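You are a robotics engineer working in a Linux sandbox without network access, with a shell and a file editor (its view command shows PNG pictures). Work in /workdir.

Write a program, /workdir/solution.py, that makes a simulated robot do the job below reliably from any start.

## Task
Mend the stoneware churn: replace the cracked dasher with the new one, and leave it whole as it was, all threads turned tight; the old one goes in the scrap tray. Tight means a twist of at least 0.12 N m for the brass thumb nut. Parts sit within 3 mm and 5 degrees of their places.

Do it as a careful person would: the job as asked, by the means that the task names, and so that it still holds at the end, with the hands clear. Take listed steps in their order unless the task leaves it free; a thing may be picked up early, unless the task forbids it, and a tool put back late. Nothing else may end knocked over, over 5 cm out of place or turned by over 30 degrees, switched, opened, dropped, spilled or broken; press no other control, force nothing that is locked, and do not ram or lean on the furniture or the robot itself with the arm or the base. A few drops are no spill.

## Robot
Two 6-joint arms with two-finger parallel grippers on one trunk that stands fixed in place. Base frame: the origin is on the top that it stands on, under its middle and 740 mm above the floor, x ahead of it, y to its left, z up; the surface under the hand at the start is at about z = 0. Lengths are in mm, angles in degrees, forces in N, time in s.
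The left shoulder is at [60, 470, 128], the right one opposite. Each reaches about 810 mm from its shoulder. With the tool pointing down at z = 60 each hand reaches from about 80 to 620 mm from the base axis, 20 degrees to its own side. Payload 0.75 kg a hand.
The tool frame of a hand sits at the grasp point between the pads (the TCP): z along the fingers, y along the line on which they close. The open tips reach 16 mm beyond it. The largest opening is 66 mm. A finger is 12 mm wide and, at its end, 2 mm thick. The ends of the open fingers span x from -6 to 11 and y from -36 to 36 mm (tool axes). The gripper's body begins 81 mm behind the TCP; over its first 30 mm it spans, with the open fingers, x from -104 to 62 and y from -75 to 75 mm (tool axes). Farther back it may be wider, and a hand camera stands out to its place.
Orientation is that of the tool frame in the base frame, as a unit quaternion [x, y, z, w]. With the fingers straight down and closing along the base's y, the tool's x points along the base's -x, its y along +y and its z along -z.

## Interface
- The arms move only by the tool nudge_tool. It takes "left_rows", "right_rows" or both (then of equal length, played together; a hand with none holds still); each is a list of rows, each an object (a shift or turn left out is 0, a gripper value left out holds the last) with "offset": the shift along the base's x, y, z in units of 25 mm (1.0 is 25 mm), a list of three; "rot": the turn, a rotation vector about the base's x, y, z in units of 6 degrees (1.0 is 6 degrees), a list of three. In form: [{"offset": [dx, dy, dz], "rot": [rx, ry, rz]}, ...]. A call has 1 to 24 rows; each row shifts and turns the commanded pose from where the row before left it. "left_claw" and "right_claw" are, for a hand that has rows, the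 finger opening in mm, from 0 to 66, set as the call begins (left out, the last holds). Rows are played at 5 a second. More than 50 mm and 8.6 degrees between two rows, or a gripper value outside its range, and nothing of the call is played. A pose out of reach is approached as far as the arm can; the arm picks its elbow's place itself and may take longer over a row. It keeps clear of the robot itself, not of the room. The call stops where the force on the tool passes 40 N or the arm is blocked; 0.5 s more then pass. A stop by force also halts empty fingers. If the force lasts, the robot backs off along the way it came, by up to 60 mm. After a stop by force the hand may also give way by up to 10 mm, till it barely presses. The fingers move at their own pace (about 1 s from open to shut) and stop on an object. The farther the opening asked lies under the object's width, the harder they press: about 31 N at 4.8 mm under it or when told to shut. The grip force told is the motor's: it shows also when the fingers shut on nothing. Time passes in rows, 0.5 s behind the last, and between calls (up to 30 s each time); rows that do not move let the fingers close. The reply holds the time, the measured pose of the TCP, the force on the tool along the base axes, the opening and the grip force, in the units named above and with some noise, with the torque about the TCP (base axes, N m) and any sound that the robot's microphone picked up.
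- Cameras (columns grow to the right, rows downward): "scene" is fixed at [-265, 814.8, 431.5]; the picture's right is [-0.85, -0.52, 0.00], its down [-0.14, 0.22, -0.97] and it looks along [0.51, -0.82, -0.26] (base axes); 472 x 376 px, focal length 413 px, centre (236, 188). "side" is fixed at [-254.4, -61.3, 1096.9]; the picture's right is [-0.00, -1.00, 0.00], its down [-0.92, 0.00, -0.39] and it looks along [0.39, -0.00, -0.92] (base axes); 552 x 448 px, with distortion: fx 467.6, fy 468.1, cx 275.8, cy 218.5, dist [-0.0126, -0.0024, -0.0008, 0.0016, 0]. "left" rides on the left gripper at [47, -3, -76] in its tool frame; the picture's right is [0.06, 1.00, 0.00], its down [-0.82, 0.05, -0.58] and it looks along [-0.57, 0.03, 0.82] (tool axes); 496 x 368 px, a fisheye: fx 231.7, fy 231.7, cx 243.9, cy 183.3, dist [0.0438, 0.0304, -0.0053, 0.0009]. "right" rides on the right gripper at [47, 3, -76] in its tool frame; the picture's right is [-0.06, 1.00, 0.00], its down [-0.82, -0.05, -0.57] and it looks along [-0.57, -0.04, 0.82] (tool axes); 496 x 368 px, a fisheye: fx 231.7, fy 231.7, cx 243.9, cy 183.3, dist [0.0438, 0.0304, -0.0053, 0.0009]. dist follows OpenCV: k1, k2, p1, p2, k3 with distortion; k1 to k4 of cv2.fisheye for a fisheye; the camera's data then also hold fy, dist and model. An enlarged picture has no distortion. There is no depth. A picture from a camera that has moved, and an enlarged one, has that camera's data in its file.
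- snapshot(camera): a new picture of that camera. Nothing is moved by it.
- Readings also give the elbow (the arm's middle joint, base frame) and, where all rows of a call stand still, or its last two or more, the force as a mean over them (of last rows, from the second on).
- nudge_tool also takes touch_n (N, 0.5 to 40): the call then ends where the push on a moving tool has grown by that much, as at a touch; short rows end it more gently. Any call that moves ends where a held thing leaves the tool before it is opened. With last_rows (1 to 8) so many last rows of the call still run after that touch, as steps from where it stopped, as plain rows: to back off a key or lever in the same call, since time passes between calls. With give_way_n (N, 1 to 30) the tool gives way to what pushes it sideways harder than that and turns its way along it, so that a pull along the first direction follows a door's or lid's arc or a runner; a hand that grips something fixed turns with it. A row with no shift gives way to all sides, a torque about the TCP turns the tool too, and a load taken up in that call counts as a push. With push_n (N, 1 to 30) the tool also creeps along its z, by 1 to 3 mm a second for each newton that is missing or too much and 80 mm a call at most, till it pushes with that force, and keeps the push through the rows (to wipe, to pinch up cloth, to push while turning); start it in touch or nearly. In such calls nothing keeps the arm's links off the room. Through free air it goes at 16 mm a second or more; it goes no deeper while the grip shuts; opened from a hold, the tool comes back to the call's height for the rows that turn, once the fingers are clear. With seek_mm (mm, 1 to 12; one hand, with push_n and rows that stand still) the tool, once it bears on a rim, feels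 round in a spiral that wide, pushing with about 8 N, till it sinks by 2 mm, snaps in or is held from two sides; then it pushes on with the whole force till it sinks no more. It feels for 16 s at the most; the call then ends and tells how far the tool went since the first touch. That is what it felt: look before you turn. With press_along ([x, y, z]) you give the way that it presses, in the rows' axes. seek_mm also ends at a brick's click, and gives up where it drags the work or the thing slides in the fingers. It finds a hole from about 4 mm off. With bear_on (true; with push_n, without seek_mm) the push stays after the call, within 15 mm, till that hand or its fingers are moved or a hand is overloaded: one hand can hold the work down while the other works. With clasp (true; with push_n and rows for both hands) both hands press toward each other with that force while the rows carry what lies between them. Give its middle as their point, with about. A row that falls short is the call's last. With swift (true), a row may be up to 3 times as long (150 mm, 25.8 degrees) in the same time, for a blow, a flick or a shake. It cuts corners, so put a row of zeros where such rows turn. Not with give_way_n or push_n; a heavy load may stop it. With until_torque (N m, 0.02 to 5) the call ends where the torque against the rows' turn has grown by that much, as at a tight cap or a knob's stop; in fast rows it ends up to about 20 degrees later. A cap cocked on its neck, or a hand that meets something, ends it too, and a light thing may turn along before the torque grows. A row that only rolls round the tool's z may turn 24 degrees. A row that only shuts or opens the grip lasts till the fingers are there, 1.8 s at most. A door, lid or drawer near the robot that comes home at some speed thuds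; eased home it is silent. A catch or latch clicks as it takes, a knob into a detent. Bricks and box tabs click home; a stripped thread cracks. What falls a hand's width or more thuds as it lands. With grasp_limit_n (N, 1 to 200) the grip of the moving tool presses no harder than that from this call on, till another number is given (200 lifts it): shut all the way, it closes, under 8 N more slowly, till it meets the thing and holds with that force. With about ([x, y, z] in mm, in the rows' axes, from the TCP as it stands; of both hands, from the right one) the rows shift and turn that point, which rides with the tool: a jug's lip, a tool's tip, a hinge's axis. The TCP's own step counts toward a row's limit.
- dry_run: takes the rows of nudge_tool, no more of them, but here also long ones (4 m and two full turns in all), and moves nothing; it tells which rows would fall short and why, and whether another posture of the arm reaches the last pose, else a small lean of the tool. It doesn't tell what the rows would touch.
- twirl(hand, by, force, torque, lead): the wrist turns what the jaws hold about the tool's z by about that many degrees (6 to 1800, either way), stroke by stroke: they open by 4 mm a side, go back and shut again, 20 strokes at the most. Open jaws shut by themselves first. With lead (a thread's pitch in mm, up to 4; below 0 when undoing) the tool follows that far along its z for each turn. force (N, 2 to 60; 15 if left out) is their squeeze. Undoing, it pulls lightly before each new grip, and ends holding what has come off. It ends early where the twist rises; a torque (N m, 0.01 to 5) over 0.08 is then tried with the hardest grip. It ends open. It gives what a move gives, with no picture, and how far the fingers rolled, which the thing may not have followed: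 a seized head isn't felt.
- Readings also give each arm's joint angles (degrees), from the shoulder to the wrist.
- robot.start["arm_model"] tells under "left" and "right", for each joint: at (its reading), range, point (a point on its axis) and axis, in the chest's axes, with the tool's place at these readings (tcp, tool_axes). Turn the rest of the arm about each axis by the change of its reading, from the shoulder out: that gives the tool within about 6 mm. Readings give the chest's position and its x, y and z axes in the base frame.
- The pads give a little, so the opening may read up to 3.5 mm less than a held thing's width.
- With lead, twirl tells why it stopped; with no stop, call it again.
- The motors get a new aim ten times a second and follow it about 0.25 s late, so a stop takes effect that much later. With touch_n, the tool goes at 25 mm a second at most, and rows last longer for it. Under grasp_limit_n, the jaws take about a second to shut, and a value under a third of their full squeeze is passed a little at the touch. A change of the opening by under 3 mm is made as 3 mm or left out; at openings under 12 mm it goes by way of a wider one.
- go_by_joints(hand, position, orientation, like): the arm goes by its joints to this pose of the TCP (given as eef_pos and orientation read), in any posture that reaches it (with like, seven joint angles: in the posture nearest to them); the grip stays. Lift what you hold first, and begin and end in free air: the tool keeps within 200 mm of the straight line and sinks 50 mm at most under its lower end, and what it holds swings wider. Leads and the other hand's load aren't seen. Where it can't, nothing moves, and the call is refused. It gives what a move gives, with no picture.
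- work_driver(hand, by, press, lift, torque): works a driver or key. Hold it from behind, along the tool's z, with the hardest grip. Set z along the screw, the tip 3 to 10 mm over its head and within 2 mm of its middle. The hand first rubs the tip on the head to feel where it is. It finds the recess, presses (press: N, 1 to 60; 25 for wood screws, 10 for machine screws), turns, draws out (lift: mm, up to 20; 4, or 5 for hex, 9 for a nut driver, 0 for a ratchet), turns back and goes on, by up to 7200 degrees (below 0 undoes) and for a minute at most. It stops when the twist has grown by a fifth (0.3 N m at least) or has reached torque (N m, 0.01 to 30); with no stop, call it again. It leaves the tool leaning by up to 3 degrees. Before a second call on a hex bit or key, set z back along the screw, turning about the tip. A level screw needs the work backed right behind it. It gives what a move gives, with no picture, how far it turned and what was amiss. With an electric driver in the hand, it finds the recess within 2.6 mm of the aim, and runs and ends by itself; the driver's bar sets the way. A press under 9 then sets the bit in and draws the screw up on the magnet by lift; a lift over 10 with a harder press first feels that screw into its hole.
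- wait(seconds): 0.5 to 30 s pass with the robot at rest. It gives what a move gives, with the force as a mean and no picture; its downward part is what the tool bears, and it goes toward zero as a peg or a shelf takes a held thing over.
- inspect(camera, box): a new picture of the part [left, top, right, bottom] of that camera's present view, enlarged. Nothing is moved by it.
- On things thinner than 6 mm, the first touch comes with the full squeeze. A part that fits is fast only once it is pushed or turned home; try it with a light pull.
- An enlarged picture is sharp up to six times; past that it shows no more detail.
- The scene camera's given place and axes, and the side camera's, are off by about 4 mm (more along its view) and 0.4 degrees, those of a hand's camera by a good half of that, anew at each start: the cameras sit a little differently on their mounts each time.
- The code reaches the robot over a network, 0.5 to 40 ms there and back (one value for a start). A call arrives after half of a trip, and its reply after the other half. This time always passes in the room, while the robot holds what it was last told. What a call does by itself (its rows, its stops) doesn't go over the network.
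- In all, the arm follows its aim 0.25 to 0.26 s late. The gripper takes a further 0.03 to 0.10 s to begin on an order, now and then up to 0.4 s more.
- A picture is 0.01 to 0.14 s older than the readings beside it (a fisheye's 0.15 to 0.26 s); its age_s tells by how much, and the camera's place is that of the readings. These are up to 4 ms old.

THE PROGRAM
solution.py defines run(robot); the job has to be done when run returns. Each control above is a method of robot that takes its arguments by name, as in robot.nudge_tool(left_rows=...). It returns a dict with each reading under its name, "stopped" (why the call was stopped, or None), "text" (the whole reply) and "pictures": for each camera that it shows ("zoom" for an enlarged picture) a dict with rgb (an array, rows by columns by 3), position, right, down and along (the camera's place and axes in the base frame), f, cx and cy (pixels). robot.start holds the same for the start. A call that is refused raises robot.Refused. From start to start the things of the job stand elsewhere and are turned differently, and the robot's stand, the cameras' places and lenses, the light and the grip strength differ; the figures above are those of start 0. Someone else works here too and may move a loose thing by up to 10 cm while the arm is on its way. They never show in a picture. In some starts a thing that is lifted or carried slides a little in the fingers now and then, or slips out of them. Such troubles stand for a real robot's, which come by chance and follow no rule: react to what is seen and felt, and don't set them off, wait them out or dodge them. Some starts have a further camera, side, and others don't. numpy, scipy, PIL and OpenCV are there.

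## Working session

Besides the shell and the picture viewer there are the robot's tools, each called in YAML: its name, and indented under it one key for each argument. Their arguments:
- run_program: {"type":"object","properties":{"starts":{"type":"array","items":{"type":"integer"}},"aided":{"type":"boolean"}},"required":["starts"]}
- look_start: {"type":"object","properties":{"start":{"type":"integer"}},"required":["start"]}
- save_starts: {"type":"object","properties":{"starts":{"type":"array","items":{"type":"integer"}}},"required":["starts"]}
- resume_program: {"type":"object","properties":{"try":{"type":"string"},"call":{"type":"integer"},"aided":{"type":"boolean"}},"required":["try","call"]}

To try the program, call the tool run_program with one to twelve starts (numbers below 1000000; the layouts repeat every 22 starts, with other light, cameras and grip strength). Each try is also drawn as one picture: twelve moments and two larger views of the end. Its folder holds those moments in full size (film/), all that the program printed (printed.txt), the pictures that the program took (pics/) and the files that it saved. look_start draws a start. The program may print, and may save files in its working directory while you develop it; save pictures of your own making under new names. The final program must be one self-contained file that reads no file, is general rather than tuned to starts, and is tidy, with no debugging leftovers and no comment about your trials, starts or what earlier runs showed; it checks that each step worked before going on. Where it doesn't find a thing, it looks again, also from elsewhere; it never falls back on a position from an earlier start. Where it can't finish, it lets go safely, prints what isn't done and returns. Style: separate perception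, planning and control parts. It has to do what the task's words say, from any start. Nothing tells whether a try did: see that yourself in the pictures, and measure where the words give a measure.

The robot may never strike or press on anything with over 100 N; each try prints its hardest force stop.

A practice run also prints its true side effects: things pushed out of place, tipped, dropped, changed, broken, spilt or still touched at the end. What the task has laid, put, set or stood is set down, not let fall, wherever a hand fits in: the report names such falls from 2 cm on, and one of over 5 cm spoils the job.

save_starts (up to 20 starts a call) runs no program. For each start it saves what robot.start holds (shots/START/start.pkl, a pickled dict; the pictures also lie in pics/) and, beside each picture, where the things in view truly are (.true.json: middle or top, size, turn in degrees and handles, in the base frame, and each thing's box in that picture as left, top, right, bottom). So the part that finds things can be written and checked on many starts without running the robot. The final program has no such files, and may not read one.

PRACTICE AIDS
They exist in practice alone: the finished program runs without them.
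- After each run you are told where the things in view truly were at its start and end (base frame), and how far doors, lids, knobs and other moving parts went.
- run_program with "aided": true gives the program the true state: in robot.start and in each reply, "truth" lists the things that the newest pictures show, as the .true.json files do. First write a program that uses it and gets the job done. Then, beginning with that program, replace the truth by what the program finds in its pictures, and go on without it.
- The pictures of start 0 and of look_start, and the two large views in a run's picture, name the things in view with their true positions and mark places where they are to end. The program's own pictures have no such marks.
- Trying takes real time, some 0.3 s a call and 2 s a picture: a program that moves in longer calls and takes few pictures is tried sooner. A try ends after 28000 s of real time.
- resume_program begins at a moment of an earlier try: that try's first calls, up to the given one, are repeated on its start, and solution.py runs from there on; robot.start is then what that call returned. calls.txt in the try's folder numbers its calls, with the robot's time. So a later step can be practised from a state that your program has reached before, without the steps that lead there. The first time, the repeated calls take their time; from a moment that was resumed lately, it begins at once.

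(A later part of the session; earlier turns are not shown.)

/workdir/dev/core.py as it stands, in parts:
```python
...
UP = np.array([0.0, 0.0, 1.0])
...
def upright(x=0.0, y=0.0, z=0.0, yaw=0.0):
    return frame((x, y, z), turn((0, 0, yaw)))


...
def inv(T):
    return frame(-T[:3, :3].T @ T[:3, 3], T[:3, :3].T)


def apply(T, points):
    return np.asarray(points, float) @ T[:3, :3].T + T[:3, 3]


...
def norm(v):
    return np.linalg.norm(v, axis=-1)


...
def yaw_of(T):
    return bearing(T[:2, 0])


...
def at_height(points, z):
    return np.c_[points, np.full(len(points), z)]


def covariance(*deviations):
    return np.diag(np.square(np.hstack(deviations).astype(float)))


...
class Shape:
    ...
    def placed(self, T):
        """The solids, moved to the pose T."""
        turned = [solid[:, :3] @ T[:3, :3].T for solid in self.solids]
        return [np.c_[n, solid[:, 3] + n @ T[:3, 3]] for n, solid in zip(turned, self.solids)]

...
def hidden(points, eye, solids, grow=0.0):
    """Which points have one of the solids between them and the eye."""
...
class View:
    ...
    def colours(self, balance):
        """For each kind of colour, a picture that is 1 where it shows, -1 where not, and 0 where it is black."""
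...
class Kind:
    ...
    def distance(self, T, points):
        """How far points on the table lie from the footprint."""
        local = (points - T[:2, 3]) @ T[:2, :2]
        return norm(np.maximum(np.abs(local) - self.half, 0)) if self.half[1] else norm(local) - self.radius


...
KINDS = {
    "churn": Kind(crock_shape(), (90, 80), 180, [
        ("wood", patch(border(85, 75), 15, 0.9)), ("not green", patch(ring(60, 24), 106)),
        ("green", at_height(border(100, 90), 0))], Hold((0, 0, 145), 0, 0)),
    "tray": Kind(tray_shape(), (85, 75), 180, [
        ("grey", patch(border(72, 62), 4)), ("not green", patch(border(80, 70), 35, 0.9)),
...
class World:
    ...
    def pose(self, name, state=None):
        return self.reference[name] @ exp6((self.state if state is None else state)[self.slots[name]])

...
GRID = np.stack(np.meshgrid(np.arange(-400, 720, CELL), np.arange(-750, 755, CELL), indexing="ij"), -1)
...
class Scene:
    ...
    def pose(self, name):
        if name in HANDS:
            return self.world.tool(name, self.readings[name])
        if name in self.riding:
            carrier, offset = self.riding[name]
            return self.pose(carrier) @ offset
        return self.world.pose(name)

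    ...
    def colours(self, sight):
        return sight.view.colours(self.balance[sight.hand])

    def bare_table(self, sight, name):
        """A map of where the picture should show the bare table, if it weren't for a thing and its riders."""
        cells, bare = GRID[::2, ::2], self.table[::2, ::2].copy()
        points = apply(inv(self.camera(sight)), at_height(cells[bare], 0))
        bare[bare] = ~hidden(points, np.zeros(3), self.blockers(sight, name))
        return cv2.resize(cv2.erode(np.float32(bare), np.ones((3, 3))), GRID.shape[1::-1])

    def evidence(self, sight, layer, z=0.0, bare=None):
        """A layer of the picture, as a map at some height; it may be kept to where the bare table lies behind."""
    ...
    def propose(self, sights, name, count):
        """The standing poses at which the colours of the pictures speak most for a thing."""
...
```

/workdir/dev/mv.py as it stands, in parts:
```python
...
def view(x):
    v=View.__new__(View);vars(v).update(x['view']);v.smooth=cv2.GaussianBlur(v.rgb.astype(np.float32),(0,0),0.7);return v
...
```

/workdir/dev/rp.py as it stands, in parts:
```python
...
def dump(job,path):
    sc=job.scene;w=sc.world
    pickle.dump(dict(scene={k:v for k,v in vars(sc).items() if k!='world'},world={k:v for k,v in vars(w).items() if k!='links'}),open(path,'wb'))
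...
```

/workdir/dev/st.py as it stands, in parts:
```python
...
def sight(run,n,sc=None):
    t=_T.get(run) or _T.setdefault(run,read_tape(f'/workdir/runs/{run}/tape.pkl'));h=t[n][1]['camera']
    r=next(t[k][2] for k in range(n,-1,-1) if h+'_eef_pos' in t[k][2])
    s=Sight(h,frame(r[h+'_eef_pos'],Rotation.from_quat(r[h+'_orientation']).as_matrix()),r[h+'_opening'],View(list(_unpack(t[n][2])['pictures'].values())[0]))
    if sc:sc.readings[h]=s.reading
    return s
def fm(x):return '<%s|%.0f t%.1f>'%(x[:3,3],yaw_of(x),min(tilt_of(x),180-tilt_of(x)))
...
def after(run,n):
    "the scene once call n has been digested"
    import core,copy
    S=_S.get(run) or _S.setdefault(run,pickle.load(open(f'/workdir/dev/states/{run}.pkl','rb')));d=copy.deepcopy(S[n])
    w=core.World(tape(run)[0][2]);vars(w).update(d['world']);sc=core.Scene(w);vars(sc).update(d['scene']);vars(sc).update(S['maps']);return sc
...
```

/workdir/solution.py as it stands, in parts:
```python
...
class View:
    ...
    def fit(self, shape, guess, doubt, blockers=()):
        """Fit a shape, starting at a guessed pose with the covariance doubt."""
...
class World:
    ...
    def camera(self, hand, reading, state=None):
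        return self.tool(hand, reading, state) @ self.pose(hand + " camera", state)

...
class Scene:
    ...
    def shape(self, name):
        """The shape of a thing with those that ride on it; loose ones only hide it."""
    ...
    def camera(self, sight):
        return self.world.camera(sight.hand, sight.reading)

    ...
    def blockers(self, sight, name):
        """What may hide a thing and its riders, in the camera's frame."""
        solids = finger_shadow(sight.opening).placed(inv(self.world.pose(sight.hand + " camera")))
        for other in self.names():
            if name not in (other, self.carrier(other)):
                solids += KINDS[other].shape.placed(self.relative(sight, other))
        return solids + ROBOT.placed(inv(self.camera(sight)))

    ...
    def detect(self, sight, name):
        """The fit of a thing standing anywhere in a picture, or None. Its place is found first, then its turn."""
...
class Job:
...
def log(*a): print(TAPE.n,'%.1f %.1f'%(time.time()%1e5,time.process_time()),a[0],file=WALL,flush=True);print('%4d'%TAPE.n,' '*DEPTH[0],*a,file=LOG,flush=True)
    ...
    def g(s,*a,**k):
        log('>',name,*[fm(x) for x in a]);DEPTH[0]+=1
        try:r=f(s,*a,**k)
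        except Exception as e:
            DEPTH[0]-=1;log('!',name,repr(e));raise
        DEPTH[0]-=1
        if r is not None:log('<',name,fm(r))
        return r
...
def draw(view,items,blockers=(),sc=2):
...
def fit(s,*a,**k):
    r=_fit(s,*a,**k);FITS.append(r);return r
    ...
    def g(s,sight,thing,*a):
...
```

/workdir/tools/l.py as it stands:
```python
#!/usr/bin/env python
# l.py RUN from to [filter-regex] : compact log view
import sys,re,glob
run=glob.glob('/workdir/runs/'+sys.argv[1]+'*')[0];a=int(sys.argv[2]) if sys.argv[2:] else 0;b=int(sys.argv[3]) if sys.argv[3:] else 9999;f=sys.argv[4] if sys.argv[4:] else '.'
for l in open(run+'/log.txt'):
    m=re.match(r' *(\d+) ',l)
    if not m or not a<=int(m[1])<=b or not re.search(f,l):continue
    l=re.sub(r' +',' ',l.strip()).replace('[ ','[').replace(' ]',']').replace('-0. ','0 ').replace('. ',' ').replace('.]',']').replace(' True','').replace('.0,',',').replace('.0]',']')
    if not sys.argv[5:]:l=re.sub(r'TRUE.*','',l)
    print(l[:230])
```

```bash
cd /workdir; for r in 109 111 112 117; do echo == $r; python tools/l.py 084_start$r 0 999 'tray|!' | cut -c1-190; done
```

```text
== 109
27 > search tray (<[285 -295 0]|100 t0.0>,<[295 -300 0]|10 t0.0>,<[295 -295 0]|130 t0.0>)
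29 # find tray m 0.96 s 1.00 <[289.9 -291.8 0]|-78 t0.0>
147 > bring old dasher tray
172 > set_down right old dasher <[289.9 -291.8 4]|-78 t0.0> tray
172 > regard right tray <[290.7 -291.1 220.5]|-148 t29.1>
172 > face right tray <[290.7 -291.1 220.5]|-148 t29.1> None
174 # find tray m 0.86 s 0.74 <[290 -291.4 0]|-79 t0.0> d [-0.4 0.1 0 0 0 -0.5]
== 111
27 > search tray (<[225 -185 0]|100 t0.0>,<[220 -185 0]|0 t0.0>,<[235 -175 0]|30 t0.0>)
29 # find tray m 0.96 s 1.00 <[223.5 -188.7 0]|95 t0.0>
147 > bring old dasher tray
169 > set_down right old dasher <[223.5 -188.7 4]|95 t0.0> tray
169 > regard right tray <[224.1 -187.6 221]|-122 t28.9>
169 > face right tray <[224.1 -187.6 221]|-122 t28.9> None
171 # find tray m 0.92 s 0.60 <[203.8 -179.3 0]|95 t0.0> d [11.1 18.8 0 0 0 -0.5]
174 ! set_down Trouble('something is under the old dasher')
174 ! bring Trouble('something is under the old dasher')
179 > bring old dasher tray
179 > set_down right old dasher <[203.8 -179.3 4]|95 t0.0> tray
179 > regard right tray <[204.2 -178.7 220.9]|-137 t32.3>
179 > face right tray <[204.2 -178.7 220.9]|-137 t32.3> None
181 # find tray m 0.98 s 0.97 <[236.8 -177.7 0]|95 t0.0> d [-1.1 -33.1 0 0 0 0.6]
181 ! regard Trouble('the tray has moved')
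181 ! set_down Trouble('the tray has moved')
181 ! bring Trouble('the tray has moved')
183 > bring old dasher tray
183 > set_down right old dasher <[236.8 -177.7 4]|95 t0.0> tray
183 > regard right tray <[237.5 -177 224.7]|-137 t31.9>
183 > face right tray <[237.5 -177 224.7]|-137 t31.9> None
185 # find tray m 0.95 s 0.78 <[237.3 -178 0]|95 t0.0> d [-0.3 -0.4 0 0 0 -0.4]
212 ! lift Trouble("the fingers don't hold the new dasher")
212 ! bring Trouble("the fingers don't hold the new dasher")
381 ! take_hold Trouble('the nut has moved')
381 ! bring Trouble('the nut has moved')
381 ! tighten_nut Trouble('the nut has moved')
== 112
27 > search tray (<[240 -320 0]|90 t0.0>,<[245 -315 0]|0 t0.0>,<[235 -325 0]|120 t0.0>)
29 # find tray m 0.95 s 1.00 <[247.4 -315.5 0]|91 t0.0>
148 > bring old dasher tray
169 > set_down right old dasher <[247.4 -315.5 4]|91 t0.0> tray
169 > regard right tray <[248.7 -314.3 218.7]|-141 t19.5>
169 > face right tray <[248.7 -314.3 218.7]|-141 t19.5> None
171 # find tray m 0.86 s 0.68 <[229.6 -320.9 0]|3 t0.0> d [-5.1 17.9 0 0 0 -88.2]
== 117
27 > search tray (<[165 -215 0]|90 t0.0>,<[160 -220 0]|170 t0.0>,<[180 -225 0]|60 t0.0>)
29 # find tray m 0.91 s 1.00 <[170 -219.9 0]|82 t0.0>
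133 ! lift Trouble('the hand was stopped')
133 ! bring Trouble('the hand was stopped')
167 > bring old dasher tray
216 > set_down right old dasher <[170 -219.9 4]|82 t0.0> tray
216 > regard right tray <[170.7 -218.4 218.3]|-107 t0.6>
216 > face right tray <[170.7 -218.4 218.3]|-107 t0.6> None
218 # find tray m 0.99 s 0.80 <[170.6 -213.7 0]|82 t0.0> d [6.2 0.3 0 0 0 0.8]
```

```bash
cd /workdir/dev; cat t_tray3.py; cat st.py; sed -n 160,187p src/25_parts.py; grep -n -B2 -A22 '^class Fit' src/20_shapes.py
```

```text
from st import *
import re,sys
np.set_printoptions(precision=1,suppress=True,linewidth=200)
for run in sys.argv[1:]:
    L=open(f'/workdir/runs/{run}/log.txt').read()
    ns=[int(x) for x in re.findall(r'(\d+) +# find tray',L)]
    k=[int(x) for x in re.findall(r'(\d+) +# observe old dasher True',L)][-1]
    sc=after(run,k);tr=truth(run,k);bias=sc.pose('old dasher')[:2,3]-tr['cracked dasher']['centre'][:2];true=tr['scrap tray']['centre'][:2]+bias
    for n in ns:
        sc=after(run,n-1);s=sight(run,n,sc);fit=sc.detect(s,'tray')
        if fit is None:print(run,n,'none');continue
        C=sc.camera(s);T=C@fit.pose;mid=apply(T,25*UP);c=C[:3,3];P=c+(mid-c)*(c[2]-25)/(c[2]-mid[2])
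        G=upright(*P[:2],0,yaw_of(T));f2=s.view.fit(sc.shape('tray'),inv(C)@G,covariance(4,4,1.5,.4,.4,2),sc.blockers(s,'tray'));T2=C@f2.pose
        print(run,n,'m %.2f z %5.1f tilt %.1f'%(fit.match,T[2,3],tilt_of(T)),'flat',T[:2,3]-true,'ray',P[:2]-true,'refit %.2f'%f2.match,T2[:2,3]-true)
# state(run, n): the scene after call n of a run (replayed with its own code, cached), loaded into the present core; sight(run, n)
import os,subprocess,pickle,rp
from data import *
from ba2 import draw
from tape_lib import _unpack
def state(run,n):
    p=f'/tmp/state_{run}_{n}.pkl'
    if not os.path.exists(p):
        subprocess.run(['python','/workdir/dev/rp.py',run,str(n)],stdout=subprocess.DEVNULL);os.rename('/tmp/state.pkl',p)
    sc,pl=rp.restore(run,p);sc.riding.pop('stud',None);return sc,pl
_T={}
def sight(run,n,sc=None):
    t=_T.get(run) or _T.setdefault(run,read_tape(f'/workdir/runs/{run}/tape.pkl'));h=t[n][1]['camera']
    r=next(t[k][2] for k in range(n,-1,-1) if h+'_eef_pos' in t[k][2])
    s=Sight(h,frame(r[h+'_eef_pos'],Rotation.from_quat(r[h+'_orientation']).as_matrix()),r[h+'_opening'],View(list(_unpack(t[n][2])['pictures'].values())[0]))
    if sc:sc.readings[h]=s.reading
    return s
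def fm(x):return '<%s|%.0f t%.1f>'%(x[:3,3],yaw_of(x),min(tilt_of(x),180-tilt_of(x)))
_S={}
def tape(run):return _T.get(run) or _T.setdefault(run,read_tape(f'/workdir/runs/{run}/tape.pkl'))
def after(run,n):
    "the scene once call n has been digested"
    import core,copy
    S=_S.get(run) or _S.setdefault(run,pickle.load(open(f'/workdir/dev/states/{run}.pkl','rb')));d=copy.deepcopy(S[n])
    w=core.World(tape(run)[0][2]);vars(w).update(d['world']);sc=core.Scene(w);vars(sc).update(d['scene']);vars(sc).update(S['maps']);return sc
def truth(run,n):
    out={}
    for k in range(n+1):
        for t in tape(run)[k][2].get('truth') or []:out[t['name']]=t
    return out
                Hold((0, 0, 86), 20, 0), 42, seat=30, entry=ROD_TOP, play=(1.2, 0.4, 0.3),
                top=dasher_shaft(0), thin=True, tilts=120)


KINDS = {
    "churn": Kind(crock_shape(), (90, 80), 180, [
        ("wood", patch(border(85, 75), 15, 0.9)), ("not green", patch(ring(60, 24), 106)),
        ("green", at_height(border(100, 90), 0))], Hold((0, 0, 145), 0, 0)),
    "tray": Kind(tray_shape(), (85, 75), 180, [
        ("grey", patch(border(72, 62), 4)), ("not green", patch(border(80, 70), 35, 0.9)),
        ("green", at_height(border(95, 85), 0))]),
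    "leaflet": Kind(leaflet_shape(), (210, 97), 180, [
        *[("not green", patch(border(203, 92 - 0.36 * z), z, 0.7)) for z in (0, 100, 200)],
        ("green", at_height(border(222, 109), 0))]),
    "new dasher": dasher_kind(),
    "old dasher": dasher_kind(),
    "lid": Kind(lid_shape(), (66, 0), 0, [("wood", patch(ring(60, 24), 18)), ("green", at_height(ring(76, 24), 0))],
                Hold((0, 0, 24), 46, 12.5), 64, seat=100, entry=141, play=(1.5, 0.7, 0.5)),
    "crank": Kind(crank_shape(), (66, 0), 360, [
        ("red", patch(ring(14, 12), 12, 0.8)), ("red", at_height(np.c_[np.arange(20, 46, 3), np.zeros(9)], 7)),
        ("green", at_height(border(52, 26) + (25, 0), 0))],
        Hold((0, 0, 7), 34, 13), 50, seat=129, entry=141, play=(1.2, 1, 3), droop=5,
        colour="red", rescue=Hold((56, 0, 27), 17.8, 11), tilts=120),
    "nut": Kind(nut_shape(), (14, 0), 0, [("wood", patch(ring(9, 8), 12, 0.5)), ("green", at_height(ring(24, 16), 0))],
                Hold((0, 0, 7), 26, 13), 40, seat=142, entry=ROD_TOP, play=(1.2, 1.5, 1),
                colour="brass", rescue=Hold((0, 0, 6), 26, 10), steady=45),
}
ROBOT = robot_shape()
136-
137-
138:class Fit(NamedTuple):
139-    pose: np.ndarray
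140-    doubt: np.ndarray   # covariance of the pose
141-    match: float        # share of the visible outline that lies on edges
142-    seen: float         # share of the outline that is visible
143-
144-    @property
145-    def merit(self):
146-        """For comparing poses that hide more or less of a thing."""
147-        return self.match * np.sqrt(self.seen)
148-
149-    @property
150-    def good(self):
151-        """Enough to confirm a thing where it is expected; the less of it shows, the better that has to match."""
152-        return self.match > 0.66 + 0.8 * max(0.25 - self.seen, 0) and self.seen > 0.08
153-
154-    @property
155-    def sure(self):
156-        """Enough to tell a thing that was searched for."""
157-        return self.match > 0.71
158-
159-
160-class View:
```

```bash
cd /workdir/dev; cat rec_states.py; cat ba2.py | sed -n 1,40p; ls states | wc -l; ls states | tail -40 | tr '\n' ' '; sed -n 160,297p src/20_shapes.py
```

```text
# rec_states.py RUN: replays a run with its own code and keeps the state before every call -> states/RUN.pkl
import sys,os,types,pickle,copy,shutil
run=sys.argv[1];d=f'/tmp/rs_{run}';shutil.rmtree(d,ignore_errors=True);os.makedirs(d);os.chdir(d)
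m=types.ModuleType('sol');sys.modules['sol']=m;g=m.__dict__
exec(compile(open(f'/workdir/runs/{run}/solution.py').read(),'solution.py','exec'),g)
jobs=[];init=g['Job'].__init__
def new(s,*a):init(s,*a);jobs.append(s)
g['Job'].__init__=new;S={};ga=g['Tape'].__getattr__
def get(s,name):
    if jobs:
        sc=jobs[0].scene
        S[s.n]=copy.deepcopy(dict(scene={k:v for k,v in vars(sc).items() if k not in('world','room','table')},world={k:v for k,v in vars(sc.world).items() if k!='links'}))
    return ga(s,name)
g['Tape'].__getattr__=get
g['TAPE']=g['Tape'](None,run,None)
try:g['_run'](g['TAPE'])
except g['TapeEnd']:pass
sc=jobs[0].scene;S['maps']=dict(room=sc.room,table=sc.table)
pickle.dump(S,open(f'/workdir/dev/states/{run}.pkl','wb'))
import sys;sys.path[:0]=['/workdir/tools','/workdir/dev']
from dl import *
from core import *
np.set_printoptions(precision=2,suppress=True,linewidth=220)
def draw(view,items,blockers=(),sc=2):
    im=cv2.resize(view.rgb,None,fx=sc,fy=sc,interpolation=cv2.INTER_CUBIC)
    for shape,T in items:
        P,tg,w,_=view.visible(shape,T,blockers)
        if not len(P):continue
        uv,n=view.project(T,P,tg)
        off,st=view.edges_near(uv,n,2)
        for q,o,s in zip(uv,off,st):
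            cv2.circle(im,tuple(np.round(((q+.5)*sc-.5)*8).astype(int)),12,(0,255,255) if abs(o)<1 and s>5 else (255,0,255),-1,cv2.LINE_AA,3)
    return im
def mkobs(d,idx,W,sig=(3,3,3,.4,.4,3),key=None):
    out=[]
    for i in idx:
        r=d[i];T=inv(r['cam'])@W
        out.append(dict(view=View(r['pic']),T=T,prior=T,sig=np.array(sig,float),block=finger_shadow(r['op']).placed(inv(r['mount'])),key=key,cam=r['cam']))
    return out
def bundle(obs,model,G,free,reaches=(6,5,4,3,3,2,2,2)):
    G=dict(G)
    for o in obs:o['T'],_,o['q']=o['view'].fit(model(G,o['key']),o['T'],np.diag(o['sig']**2),o['block'])
    for reach in reaches:
        Hs=np.eye(len(free))*.3;gs=np.zeros(len(free));cache={};allr=[]
        for o in obs:
            key=o['key']
            if key not in cache:cache[key]=(model(G,key),[model({**G,k:G[k]+.02},key) for k in free])
            m,ms=cache[key];v=o['view'];T=o['T'];eye=inv(T)[:3,3]
            P,uv,n,w=v.visible(m,T,o['block']);A=m.outline(eye,v.focal[0])[0]
            ix=[np.abs(A-p).sum(1).argmin() for p in P]
            off,st=v.edges_near(uv,n,reach);r=-off
            k=w*np.clip((st-3)/12,0,1)/(1+(r/max(.6,reach/3))**2)**1.5
            J=np.stack([((v.pixels(apply(T@exp6(.01*e),P))-uv)*n).sum(1) for e in np.eye(6)],1)/.01
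            K=np.stack([((v.pixels(apply(T,mm.outline(eye,v.focal[0])[0][ix]))-uv)*n).sum(1) for mm in ms],1)/.02
            I=np.diag(1/o['sig']**2);A=(J.T*k)@J+I;B=(J.T*k)@K;g=(J.T*k)@r+I@log6(inv(o['prior'])@T)
            Hs+=(K.T*k)@K-B.T@np.linalg.solve(A,B);gs+=(K.T*k)@r-B.T@np.linalg.solve(A,g)
            o['abg']=A,B,g;o['q']=w@((np.abs(r)<1)&(st>5))/w.sum();allr+=list(r[st>8])
        d=-np.linalg.solve(Hs,gs)
        for k,x in zip(free,d):G[k]+=x
30
021_start15.pkl 021_start5.pkl 022_start31.pkl 022_start37.pkl 023_start23.pkl 023_start26.pkl 024_start24.pkl 024_start27.pkl 025_start42.pkl 025_start49.pkl 026_start32.pkl 026_start33.pkl 026_start35.pkl 026_start45.pkl 027_start47.pkl 070_start22.pkl 070_start38.pkl 070_start39.pkl 070_start40.pkl 070_start41.pkl 070_start43.pkl 070_start46.pkl 070_start48.pkl 070_start53.pkl 070_start56.pkl 070_start58.pkl 070_start59.pkl 071_start66.pkl 071_start69.pkl 071_start70.pkl class View:
    """A picture with its lens; its methods take points in the camera's frame."""

    def __init__(self, picture):
        self.rgb = np.asarray(picture["rgb"])
        self.size = np.array(self.rgb.shape[1::-1])
        axes = np.array([picture["right"], picture["down"], picture["along"]], float).T
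        self.pose = frame(picture["position"], Rotation.from_matrix(axes).as_matrix())
        self.focal = np.array([picture["f"], picture.get("fy", picture["f"])], float)
        self.centre = np.array([picture["cx"], picture["cy"]], float) - 0.5
        self.fisheye, self.dist = picture.get("model") == "fisheye", picture.get("dist")
        self.smooth = cv2.GaussianBlur(self.rgb.astype(np.float32), (0, 0), 0.7)

    def pixels(self, points):
        if self.fisheye:
            r = norm(points[..., :2]) + 1e-9
            angle = np.minimum(np.arctan2(r, points[..., 2]), 1.6)
            flat = points[..., :2] * (angle * np.polyval([*self.dist[::-1], 1], angle ** 2) / r)[..., None]
        else:
            flat = points[..., :2] / np.maximum(points[..., 2:], 1e-3)
            if self.dist is not None:
                flat = flat * np.polyval([*self.dist[1::-1], 1], np.minimum(norm(flat) ** 2, 2))[..., None]
        return flat * self.focal + self.centre

    def inside(self, pixels, margin=0):
        return ((pixels >= margin) & (pixels <= self.size - 1 - margin)).all(-1)

    def showing(self, shape, T):
        """The samples that the shape itself doesn't hide: points, tangents and weights."""
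        eye = inv(T)[:3, 3]
        points, tangents, weights = shape.outline(eye, self.focal[0])
        keep = np.flatnonzero(weights)
        keep = keep[~hidden(points[keep], eye, shape.solids, -0.15)]
        return points[keep], tangents[keep], weights[keep]

    def visible(self, shape, T, blockers):
        """The samples that the picture shows: points, tangents and weights, and their share of the outline."""
        points, tangents, weights = self.showing(shape, T)
        ahead = apply(T, points)
        pixels = self.pixels(ahead)
        weights = weights * np.minimum(norm(self.pixels(apply(T, points + tangents)) - pixels) / 4, 1)
        keep = np.flatnonzero(self.inside(pixels, 3) & (ahead[:, 2] > 5))
        keep = keep[~hidden(ahead[keep], np.zeros(3), blockers)]
        return points[keep], tangents[keep], weights[keep], weights[keep].sum() / (weights.sum() + 1e-9)

    def project(self, T, points, tangents):
        """Pixels of samples, and the normals of their edges in the picture."""
        pixels = self.pixels(apply(T, points))
        step = self.pixels(apply(T, points + 0.1 * tangents)) - pixels
        return pixels, unit(np.c_[-step[:, 1], step[:, 0]])

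    def edges_near(self, pixels, normals, reach):
        """Offset and strength of the likeliest edge along each normal."""
        offsets = np.arange(-reach - 1, reach + 1.01, 0.5)
        lines = pixels[:, None] + offsets[None, :, None] * normals[:, None]
        across = (normals[:, ::-1] * [1, -1])[:, None]
        profile = sum(cv2.remap(self.smooth, (lines + k * across).astype(np.float32), None, cv2.INTER_LINEAR,
                                borderMode=cv2.BORDER_REPLICATE) for k in (-1.5, 0, 1.5)) / 3
        slope, offsets = norm(profile[:, 2:] - profile[:, :-2]), offsets[1:-1]
        peak = (slope[:, 1:-1] >= slope[:, :-2]) & (slope[:, 1:-1] > slope[:, 2:])
        score = peak * np.sqrt(slope[:, 1:-1]) * np.exp(-0.5 * (offsets[1:-1] / (0.7 * reach)) ** 2)
        best, rows = score.argmax(1) + 1, np.arange(len(pixels))
        a, b, c = (slope[rows, best + k] for k in (-1, 0, 1))
        found = score.max(1) > 0
        return found * (offsets[best] + 0.25 * (a - c) / np.minimum(a - 2 * b + c, -1e-6)), found * b

    def table_colours(self):
        """The shares of red and blue, against green, in the pixels that look like the table."""
        hue, saturation, value = cv2.split(cv2.cvtColor(self.smooth / 255, cv2.COLOR_RGB2HSV))
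        pixels = self.smooth[(55 < hue) & (hue < 170) & (saturation > 0.2) & (value > 0.15)]
        return pixels / pixels[:, 1:2]

    def colours(self, balance):
        """For each kind of colour, a picture that is 1 where it shows, -1 where not, and 0 where it is black."""
        hue, saturation, value = cv2.split(cv2.cvtColor(np.float32(self.smooth * balance / 255), cv2.COLOR_RGB2HSV))
        green = (68 < hue) & (hue < 150) & (saturation > 0.25)
        masks = {"green": green, "not green": ~green, "grey": saturation <= 0.25,
                 "wood": (12 < hue) & (hue < 62) & (saturation > 0.33),
                 "brass": (24 < hue) & (hue < 62) & (saturation > 0.88),
                 "red": (np.abs(wrap(hue)) < 16) & (saturation > 0.5)}
        return {name: np.float32((2 * mask - 1) * (value > 0.1)) for name, mask in masks.items()}

    def best_shift(self, pixels, normals, weights, reach):
        """The shift of a whole outline that brings most of it onto edges."""
        steps = np.linspace(-reach, reach, 2 * min(int(reach), 14) + 1)
        shifts = np.stack(np.meshgrid(steps, steps), -1).reshape(-1, 1, 2)
        sides = [cv2.remap(self.smooth, np.float32(pixels + shifts + k * normals), None, cv2.INTER_LINEAR,
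                           borderMode=cv2.BORDER_REPLICATE) for k in (-1, 1)]
        scores = np.sqrt(np.minimum(norm(sides[0] - sides[1]), 80)) @ weights
        return shifts[(scores * (1 - 0.15 * norm(shifts[:, 0]) / reach)).argmax(), 0]

    def fit(self, shape, guess, doubt, blockers=()):
        """Fit a shape, starting at a guessed pose with the covariance doubt."""
        def slopes(T, points, normals):
            moved = self.pixels(np.array([apply(T @ step, points) for step in SMALL_STEPS]))
            return ((moved - self.pixels(apply(T, points))) * normals).sum(2).T / SMALL_STEP

        T, prior = guess, np.linalg.inv(doubt)
        points, tangents, weights, seen = self.visible(shape, T, blockers)
        if weights.sum() < 6:
            return Fit(guess, doubt, 0.0, 0.0)
        pixels, normals = self.project(T, points, tangents)
        J = slopes(T, points, normals)
        reach = np.clip(2 + 2.5 * np.sqrt(((J @ doubt) * J).sum(1).mean()), 4, 42)
        offsets = normals @ self.best_shift(pixels, normals, weights, reach)
        T = T @ exp6(np.linalg.solve(J.T @ J + prior, J.T @ offsets))
        for stage, reach in enumerate(np.maximum(reach * np.array([0.3, 0.2, 0.1, 0.05, 0, 0]), [3, 3, 2, 2, 2, 2])):
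            if stage % 3 == 0:
                points, tangents, weights, seen = self.visible(shape, T, blockers)
                if weights.sum() < 6:
                    return Fit(guess, doubt, 0.0, 0.0)
            pixels, normals = self.project(T, points, tangents)
            J = slopes(T, points, normals)
            offsets, strength = self.edges_near(pixels, normals, round(reach))
            targets = pixels + offsets[:, None] * normals
            for k in range(4):
                miss = ((self.pixels(apply(T, points)) - targets) * normals).sum(1)
                tolerance = max(0.5, reach / (2 + 1.5 * k))
                trust = weights * np.clip((strength - 3) / 12, 0, 1) / (1 + (miss / tolerance) ** 2) ** 1.5
                information = (J.T * trust) @ J + prior
                T = T @ exp6(-np.linalg.solve(information, (J.T * trust) @ miss + prior @ log6(inv(guess) @ T)))
        matched = (np.abs(miss) < shape.rough) & (strength > 5)
        return Fit(T, np.linalg.inv(information), weights @ matched / weights.sum(), seen)

    def fit_in_depth(self, shape, guess, doubt, blockers):
        """Fit a shape; after a middling match also start nearer and farther, as one rim may be taken for another."""
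        fit = self.fit(shape, guess, doubt, blockers)
        if fit.match > 0.85:
            return fit
        ray = unit(shape.edges[:, :3].mean(0) - inv(guess)[:3, 3])
        step = ray * min(np.sqrt(ray @ doubt[:3, :3] @ ray), 3)
        others = [self.fit(shape, guess @ frame(k * step), doubt, blockers) for k in (-4, -2, 2, 4)]
        other = max(others, key=lambda other: other.match)
        return other if other.match > fit.match + 0.04 else fit


SMALL_STEP = 0.01
SMALL_STEPS = [exp6(SMALL_STEP * step) for step in np.eye(6)]
```

```bash
cd /workdir/dev; export OMP_NUM_THREADS=1 OPENBLAS_NUM_THREADS=1
cat > rec_tray.py <<'EOF'
# rec_tray.py RUN: keeps the state before each tray find -> /tmp/tray/RUN.pkl
import sys,os,types,pickle,copy,shutil,re
run=sys.argv[1];d=f'/tmp/rs_{run}';shutil.rmtree(d,ignore_errors=True);os.makedirs(d);os.chdir(d)
L=open(f'/workdir/runs/{run}/log.txt').read()
last=max(int(x) for x in re.findall(r'(\d+) +# find tray',L))+22
m=types.ModuleType('sol');sys.modules['sol']=m;g=m.__dict__
exec(compile(open(f'/workdir/runs/{run}/solution.py').read(),'solution.py','exec'),g)
jobs=[];init=g['Job'].__init__
def new(s,*a):init(s,*a);jobs.append(s)
g['Job'].__init__=new;S={};ga=g['Tape'].__getattr__
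def get(s,name):
    if jobs:
        sc=jobs[0].scene
        S[s.n]=copy.deepcopy(dict(scene={k:v for k,v in vars(sc).items() if k not in('world','room','table')},world={k:v for k,v in vars(sc.world).items() if k!='links'}))
        if s.n>last:
            S['maps']=dict(room=sc.room,table=sc.table)
            pickle.dump(S,open(f'/workdir/dev/states/{run}.pkl','wb'));os._exit(0)
    return ga(s,name)
g['Tape'].__getattr__=get
g['TAPE']=g['Tape'](None,run,None)
g['_run'](g['TAPE'])
EOF
time (printf '%s\n' 084_start111 084_start112 084_start109 084_start117 | xargs -P2 -I{} sh -c 'python rec_tray.py {} >/dev/null 2>&1'); ls states | grep 084
(ls /workdir/runs | grep -E '^080_' | xargs -P1 -I{} sh -c 'python rec_tray.py {} >/dev/null 2>&1' &) 
cat > t_tray4.py <<'EOF'
from st import *
import re,sys
np.set_printoptions(precision=1,suppress=True,linewidth=200)
ims=[]
for run,n in [('084_start111',29),('084_start111',171),('084_start111',181),('084_start112',171)]:
    sc=after(run,n-1);s=sight(run,n,sc);fit=sc.detect(s,'tray');C=sc.camera(s);T=C@fit.pose
    print(run,n,fit.match,fit.seen,fm(T),C[:3,3])
    ims.append(draw(s.view,[(sc.shape('tray'),fit.pose)],sc.blockers(s,'tray'),2))
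cv2.imwrite('/workdir/view/a.png',np.vstack([np.hstack(ims[:2]),np.hstack(ims[2:])])[...,::-1])
EOF
python t_tray4.py
```

```text
084_start109.pkl
084_start111.pkl
084_start112.pkl
084_start117.pkl
084_start111 29 0.9642857142857143 0.999999999982143 <[ 223.5 -189.6   -0.9]|95 t2.4> [ 185.  -251.4  383.3]
084_start111 171 0.9213836477987422 0.5977443608910199 <[ 209.9 -178.8   -8.7]|95 t2.4> [  10.8 -203.4  260.6]
084_start111 181 0.9825918762088974 0.9718045112599287 <[ 244.9 -178.8   -7. ]|95 t1.1> [ -10.4 -142.8  255.5]
084_start112 171 0.8611111111111113 0.6766917293105886 <[ 230.3 -321.3   -1.3]|3 t0.8> [  47.4 -253.6  269.6]
real	1m9.928s
user	2m5.179s
sys	0m6.235s
```

View /workdir/view/a.png

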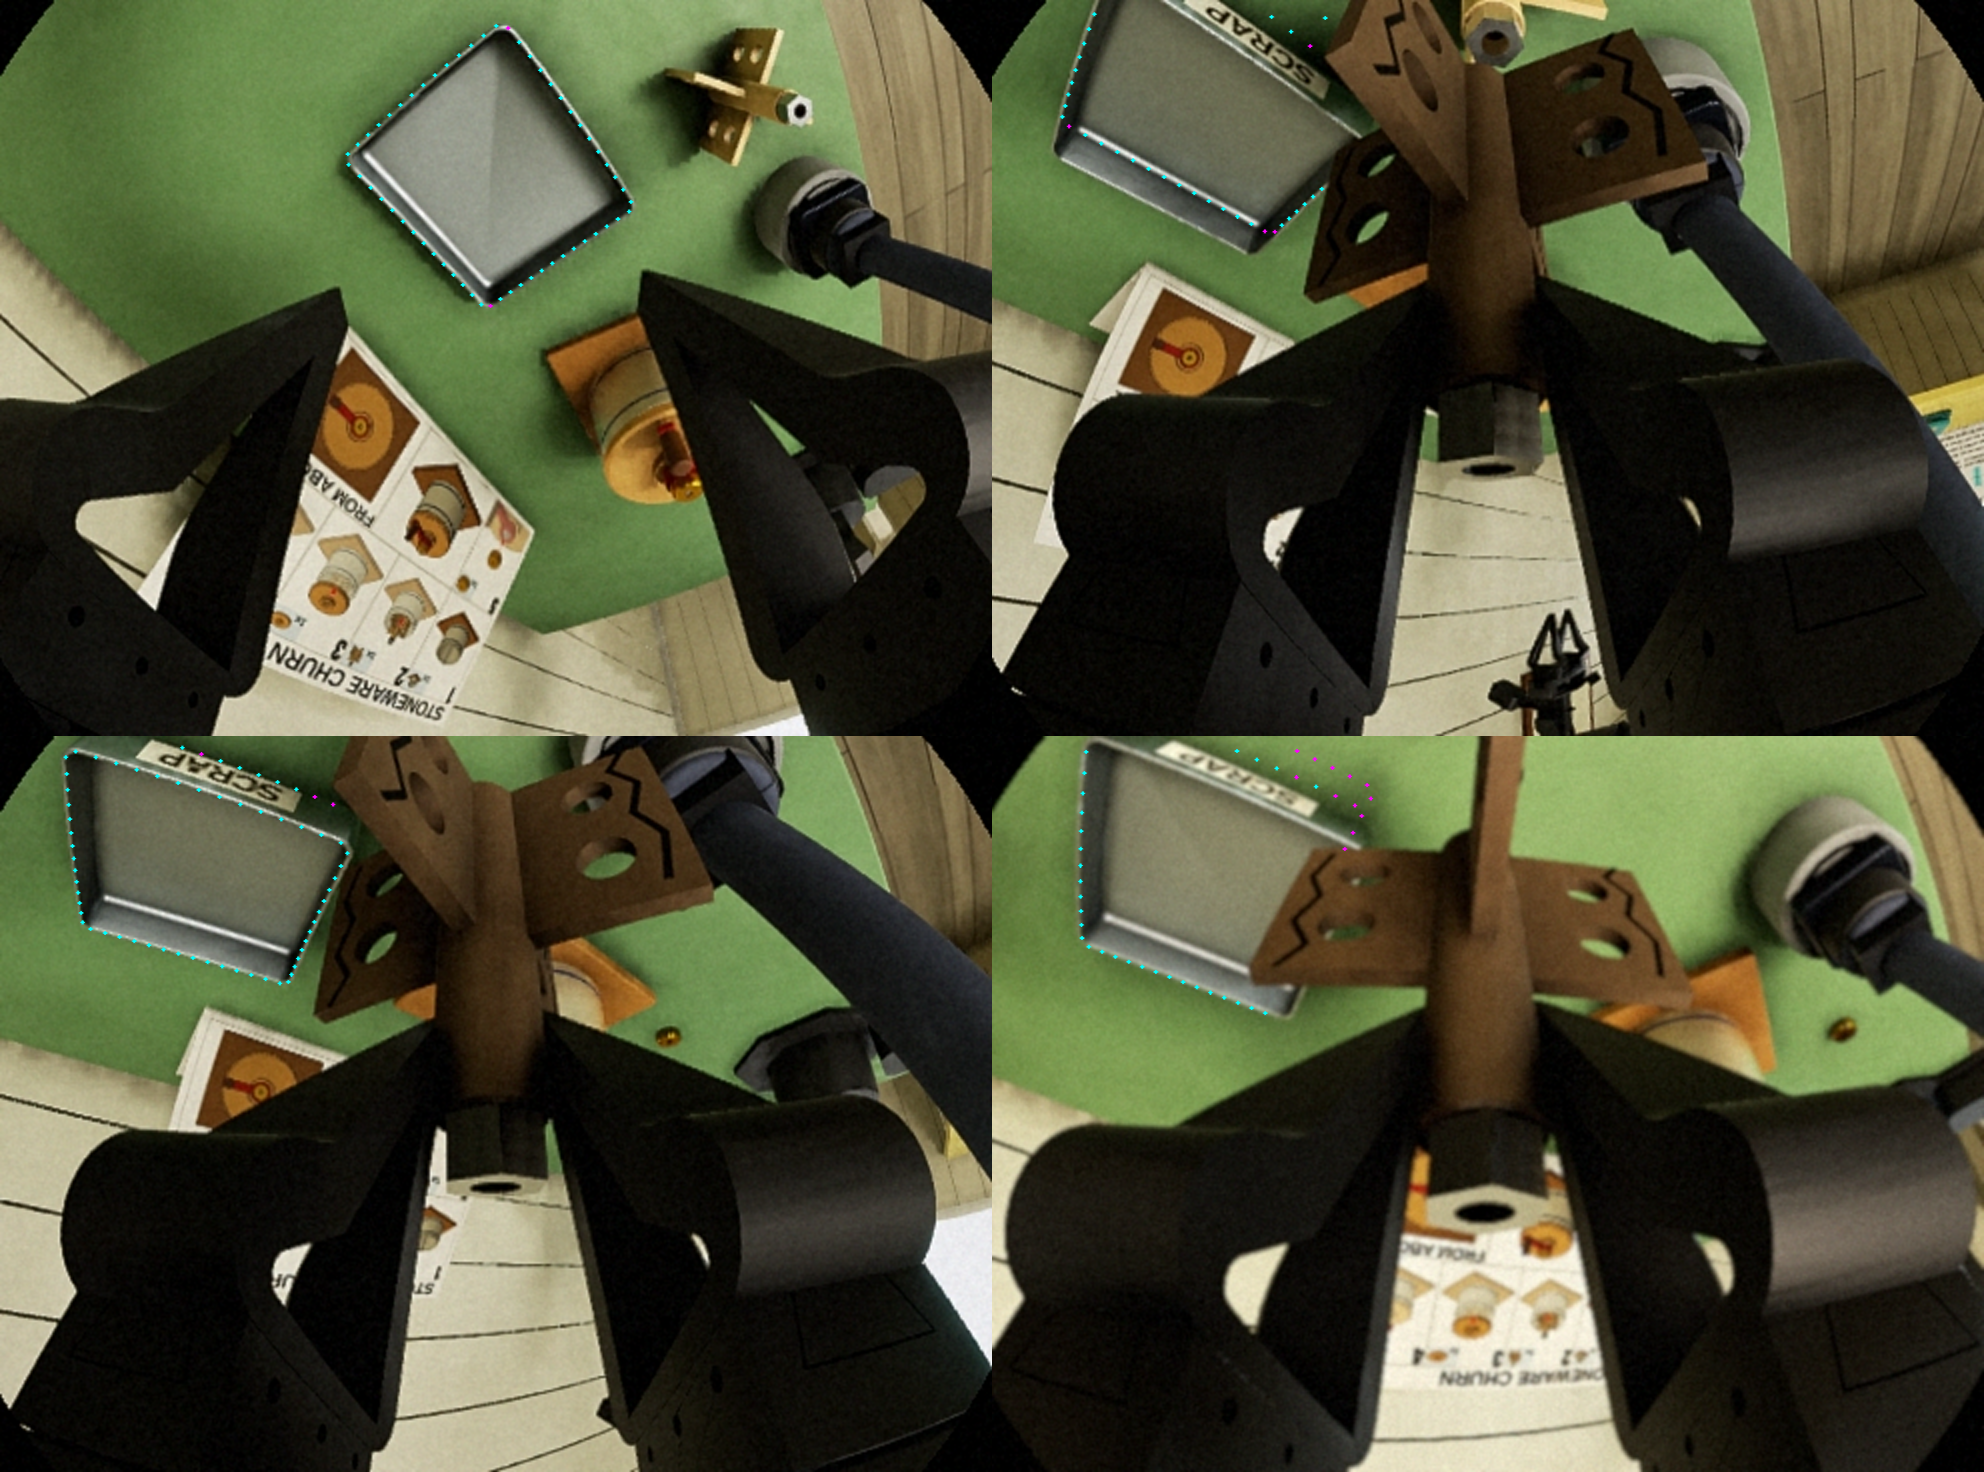

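```bash
cd /workdir/dev; export OMP_NUM_THREADS=1 OPENBLAS_NUM_THREADS=1; grep -n -A22 '^def hidden' src/*.py; sed -n 112,158p src/25_parts.py
cat > t_tray5.py <<'EOF'
from st import *
import re,sys,core
from core import GRID,hidden,at_height,covariance
np.set_printoptions(precision=1,suppress=True,linewidth=200)
def ray(C,T):
    eye,mid=C[:3,3],apply(T,25*UP);mid=eye+(mid-eye)*(eye[2]-25)/(eye[2]-mid[2]);return upright(*mid[:2],0,yaw_of(T))
for run,n in [('084_start111',171),('084_start111',181),('084_start112',171),('084_start109',174)]:
    sc=after(run,n-1);s=sight(run,n,sc);C=sc.camera(s);name='tray';kind=KINDS[name]
    green=sc.evidence(s,sc.colours(s)['green'],0,sc.bare_table(s,name))
    def cover(T):
        near=norm(GRID-T[:2,3])<220;cells=GRID[near]
        cov=hidden(at_height(cells,2),C[:3,3],kind.shape.placed(T))|(kind.distance(T,cells)==0)
        return -green[near][cov].sum()
    places=sc.propose([s],name,3);print(run,n,'prev',fm(sc.pose(name)),[fm(p)+' %.0f'%cover(p) for p in places])
    doubt=covariance(6,6,5,1.7,1.7,6);bl=sc.blockers(s,name);out=[]
    for T in places+[sc.pose(name)]:
        for yaw in (0,45,90,135):
            f=s.view.fit(kind.shape,inv(C)@T@upright(yaw=yaw),doubt,bl);f=s.view.fit(kind.shape,f.pose,doubt/4,bl)
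            out.append((f.match,f.seen,ray(C,C@f.pose),cover(C@f.pose)))
    for m,se,T,c in sorted(out,key=lambda o:-o[0])[:9]:print('   m %.2f s %.2f'%(m,se),fm(T),'%.0f %.0f'%(cover(T),c))
EOF
python t_tray5.py; ls states | grep -c 080
```

```text
src/20_shapes.py:125:def hidden(points, eye, solids, grow=0.0):
src/20_shapes.py-126-    """Which points have one of the solids between them and the eye."""
src/20_shapes.py-127-    if not solids:
src/20_shapes.py-128-        return np.zeros(len(points), bool)
src/20_shapes.py-129-    planes, first = stacked(solids)
src/20_shapes.py-130-    near = np.float32(planes[:, 3] + grow - planes[:, :3] @ eye)[:, None]
src/20_shapes.py-131-    far = np.float32(planes[:, 3:] + grow - planes[:, :3] @ points.T)
src/20_shapes.py-132-    share = far / (far - near + 1e-9)
src/20_shapes.py-133-    enter = np.maximum.reduceat(np.where(far < 0, np.where(near < 0, 2, share), 0), first)
src/20_shapes.py-134-    leave = np.minimum.reduceat(np.where(near < 0, share, 1), first)
src/20_shapes.py-135-    return (enter < leave).any(0)
src/20_shapes.py-136-
src/20_shapes.py-137-
src/20_shapes.py-138-class Fit(NamedTuple):
src/20_shapes.py-139-    pose: np.ndarray
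src/20_shapes.py-140-    doubt: np.ndarray   # covariance of the pose
src/20_shapes.py-141-    match: float        # share of the visible outline that lies on edges
src/20_shapes.py-142-    seen: float         # share of the outline that is visible
src/20_shapes.py-143-
src/20_shapes.py-144-    @property
src/20_shapes.py-145-    def merit(self):
src/20_shapes.py-146-        """For comparing poses that hide more or less of a thing."""
src/20_shapes.py-147-        return self.match * np.sqrt(self.seen)
        return frame(apply(T, self.point), axes) @ frame((-aside, 0, -self.depth))


@dataclass(eq=False)
class Kind:
    shape: Shape
    half: tuple           # half its length and width; a width of 0 stands for a circle
    period: float         # the turn after which it looks about the same; 0 if round
    marks: list           # colours, and level patches of points where they show
    hold: Hold = Hold((0, 0, 0), 0, 0)
    opening: float = 0.0
    seat: float = 0.0     # height of its foot in the churn
    entry: float = 0.0    # height of its foot where it begins to go over what holds it there
    play: tuple = ()      # how far it may be off there: sideways, in height and in tilt
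    droop: float = 0.0    # the tilt to which it sinks there by its own weight
    top: Shape = None     # what shows of it in the churn, if not all
    thin: bool = False    # whether its marks are narrower than a cell of the map
    colour: str = "wood"
    rescue: Hold = None   # for when it has tipped over, if not the usual one
    tilts: int = 90       # the most tilt at which it is looked for after a fall
    steady: int = 30      # the most tilt from which it surely drops back on its foot

    @property
    def middle(self):
        return self.shape.edges[:, :3].mean(0)

    @property
    def size(self):
        return np.sqrt(self.shape.edges[:, :3].var(0).sum())

    @property
    def radius(self):
        return norm(self.half)

    def distance(self, T, points):
        """How far points on the table lie from the footprint."""
        local = (points - T[:2, 3]) @ T[:2, :2]
        return norm(np.maximum(np.abs(local) - self.half, 0)) if self.half[1] else norm(local) - self.radius


ROD_TOP = 153.0
TRAY_FLOOR = 4.0


def dasher_kind():
    cross = np.vstack([ring(r, 4) for r in range(15, 50, 5)])
    marks = [("not green", at_height(points, z)) for points, z in ((cross, 10), (cross, 55), (ring(4, 4), 80), (ring(4, 4), 105))]
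084_start111 171 prev <[ 223.5 -188.7    0. ]|95 t0.0> ['<[ 235. -180.    0.]|90 t0.0> 1164', '<[ 225. -180.    0.]|10 t0.0> 1130', '<[ 245. -190.    0.]|150 t0.0> 896']
   m 0.91 s 0.60 <[ 201.4 -180.2    0. ]|95 t0.0> 903 870
   m 0.89 s 0.83 <[ 226.3 -183.7    0. ]|-176 t0.0> 1156 1141
   m 0.86 s 0.76 <[ 223.  -183.8    0. ]|5 t0.0> 1139 1145
   m 0.86 s 0.75 <[ 223.  -183.8    0. ]|-175 t0.0> 1139 1145
   m 0.81 s 0.79 <[ 230.7 -177.     0. ]|93 t0.0> 1163 1158
   m 0.80 s 0.76 <[ 229.  -176.5    0. ]|97 t0.0> 1140 1145
   m 0.47 s 0.87 <[ 230.3 -185.2    0. ]|-76 t0.0> 1099 1119
   m 0.46 s 0.68 <[ 213.4 -187.9    0. ]|-129 t0.0> 919 904
   m 0.40 s 0.71 <[ 217.  -186.3    0. ]|55 t0.0> 924 912
084_start111 181 prev <[ 203.8 -179.3    0. ]|95 t0.0> ['<[ 240. -180.    0.]|100 t0.0> 1255', '<[ 230. -175.    0.]|0 t0.0> 1184', '<[ 235. -180.    0.]|70 t0.0> 1108']
   m 0.95 s 0.97 <[ 236.7 -177.8    0. ]|95 t0.0> 1281 1282
   m 0.95 s 0.96 <[ 234.9 -176.3    0. ]|96 t0.0> 1260 1279
   m 0.94 s 0.79 <[ 221.1 -181.6    0. ]|-175 t0.0> 1106 1117
   m 0.86 s 0.72 <[ 199.5 -179.2    0. ]|95 t0.0> 918 909
   m 0.79 s 0.86 <[ 225.9 -168.7    0. ]|3 t0.0> 1155 1154
   m 0.65 s 0.91 <[ 228.7 -171.4    0. ]|-172 t0.0> 1176 1152
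   m 0.61 s 0.78 <[ 218.4 -171.5    0. ]|71 t0.0> 1052 1046
   m 0.52 s 0.65 <[ 202.6 -178.3    0. ]|141 t0.0> 901 899
   m 0.45 s 0.79 <[ 217.3 -170.4    0. ]|161 t0.0> 1033 1003
084_start112 171 prev <[ 247.4 -315.5    0. ]|91 t0.0> ['<[ 240. -365.    0.]|90 t0.0> 618', '<[ 235. -305.    0.]|90 t0.0> 864', '<[ 260. -350.    0.]|0 t0.0> 581']
   m 0.99 s 0.78 <[ 240.2 -312.6    0. ]|93 t0.0> 999 970
   m 0.83 s 0.71 <[ 233.8 -322.     0. ]|-178 t0.0> 914 923
   m 0.82 s 0.74 <[ 237.2 -309.4    0. ]|93 t0.0> 943 941
   m 0.65 s 0.72 <[ 229.8 -303.3    0. ]|-178 t0.0> 755 758
   m 0.56 s 0.82 <[ 241.8 -345.     0. ]|93 t0.0> 770 774
   m 0.48 s 0.80 <[ 237.2 -342.6    0. ]|3 t0.0> 780 852
   m 0.44 s 0.78 <[ 235.8 -359.4    0. ]|-178 t0.0> 625 637
   m 0.43 s 0.83 <[ 239.8 -361.3    0. ]|93 t0.0> 636 634
   m 0.35 s 0.73 <[ 233.2 -299.1    0. ]|-132 t0.0> 694 692
084_start109 174 prev <[ 289.9 -291.8    0. ]|-78 t0.0> ['<[ 290. -295.    0.]|100 t0.0> 1241', '<[ 315. -290.    0.]|10 t0.0> 910', '<[ 290. -290.    0.]|40 t0.0> 1055']
   m 0.85 s 0.73 <[ 288.1 -292.     0. ]|-78 t0.0> 1232 1224
   m 0.83 s 0.75 <[ 289.9 -291.4    0. ]|101 t0.0> 1244 1225
   m 0.77 s 0.63 <[ 279.2 -281.4    0. ]|11 t0.0> 1088 1051
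   m 0.76 s 0.85 <[ 293.9 -293.     0. ]|101 t0.0> 1238 1228
   m 0.68 s 0.70 <[ 287.  -282.7    0. ]|10 t0.0> 1060 1058
   m 0.61 s 0.72 <[ 282.5 -302.6    0. ]|-169 t0.0> 1199 1180
   m 0.41 s 0.71 <[ 274.7 -302.6    0. ]|-129 t0.0> 1005 995
   m 0.40 s 0.69 <[ 274.6 -302.3    0. ]|51 t0.0> 1002 995
   m 0.39 s 0.72 <[ 280.4 -283.8    0. ]|36 t0.0> 1052 1038
1
```

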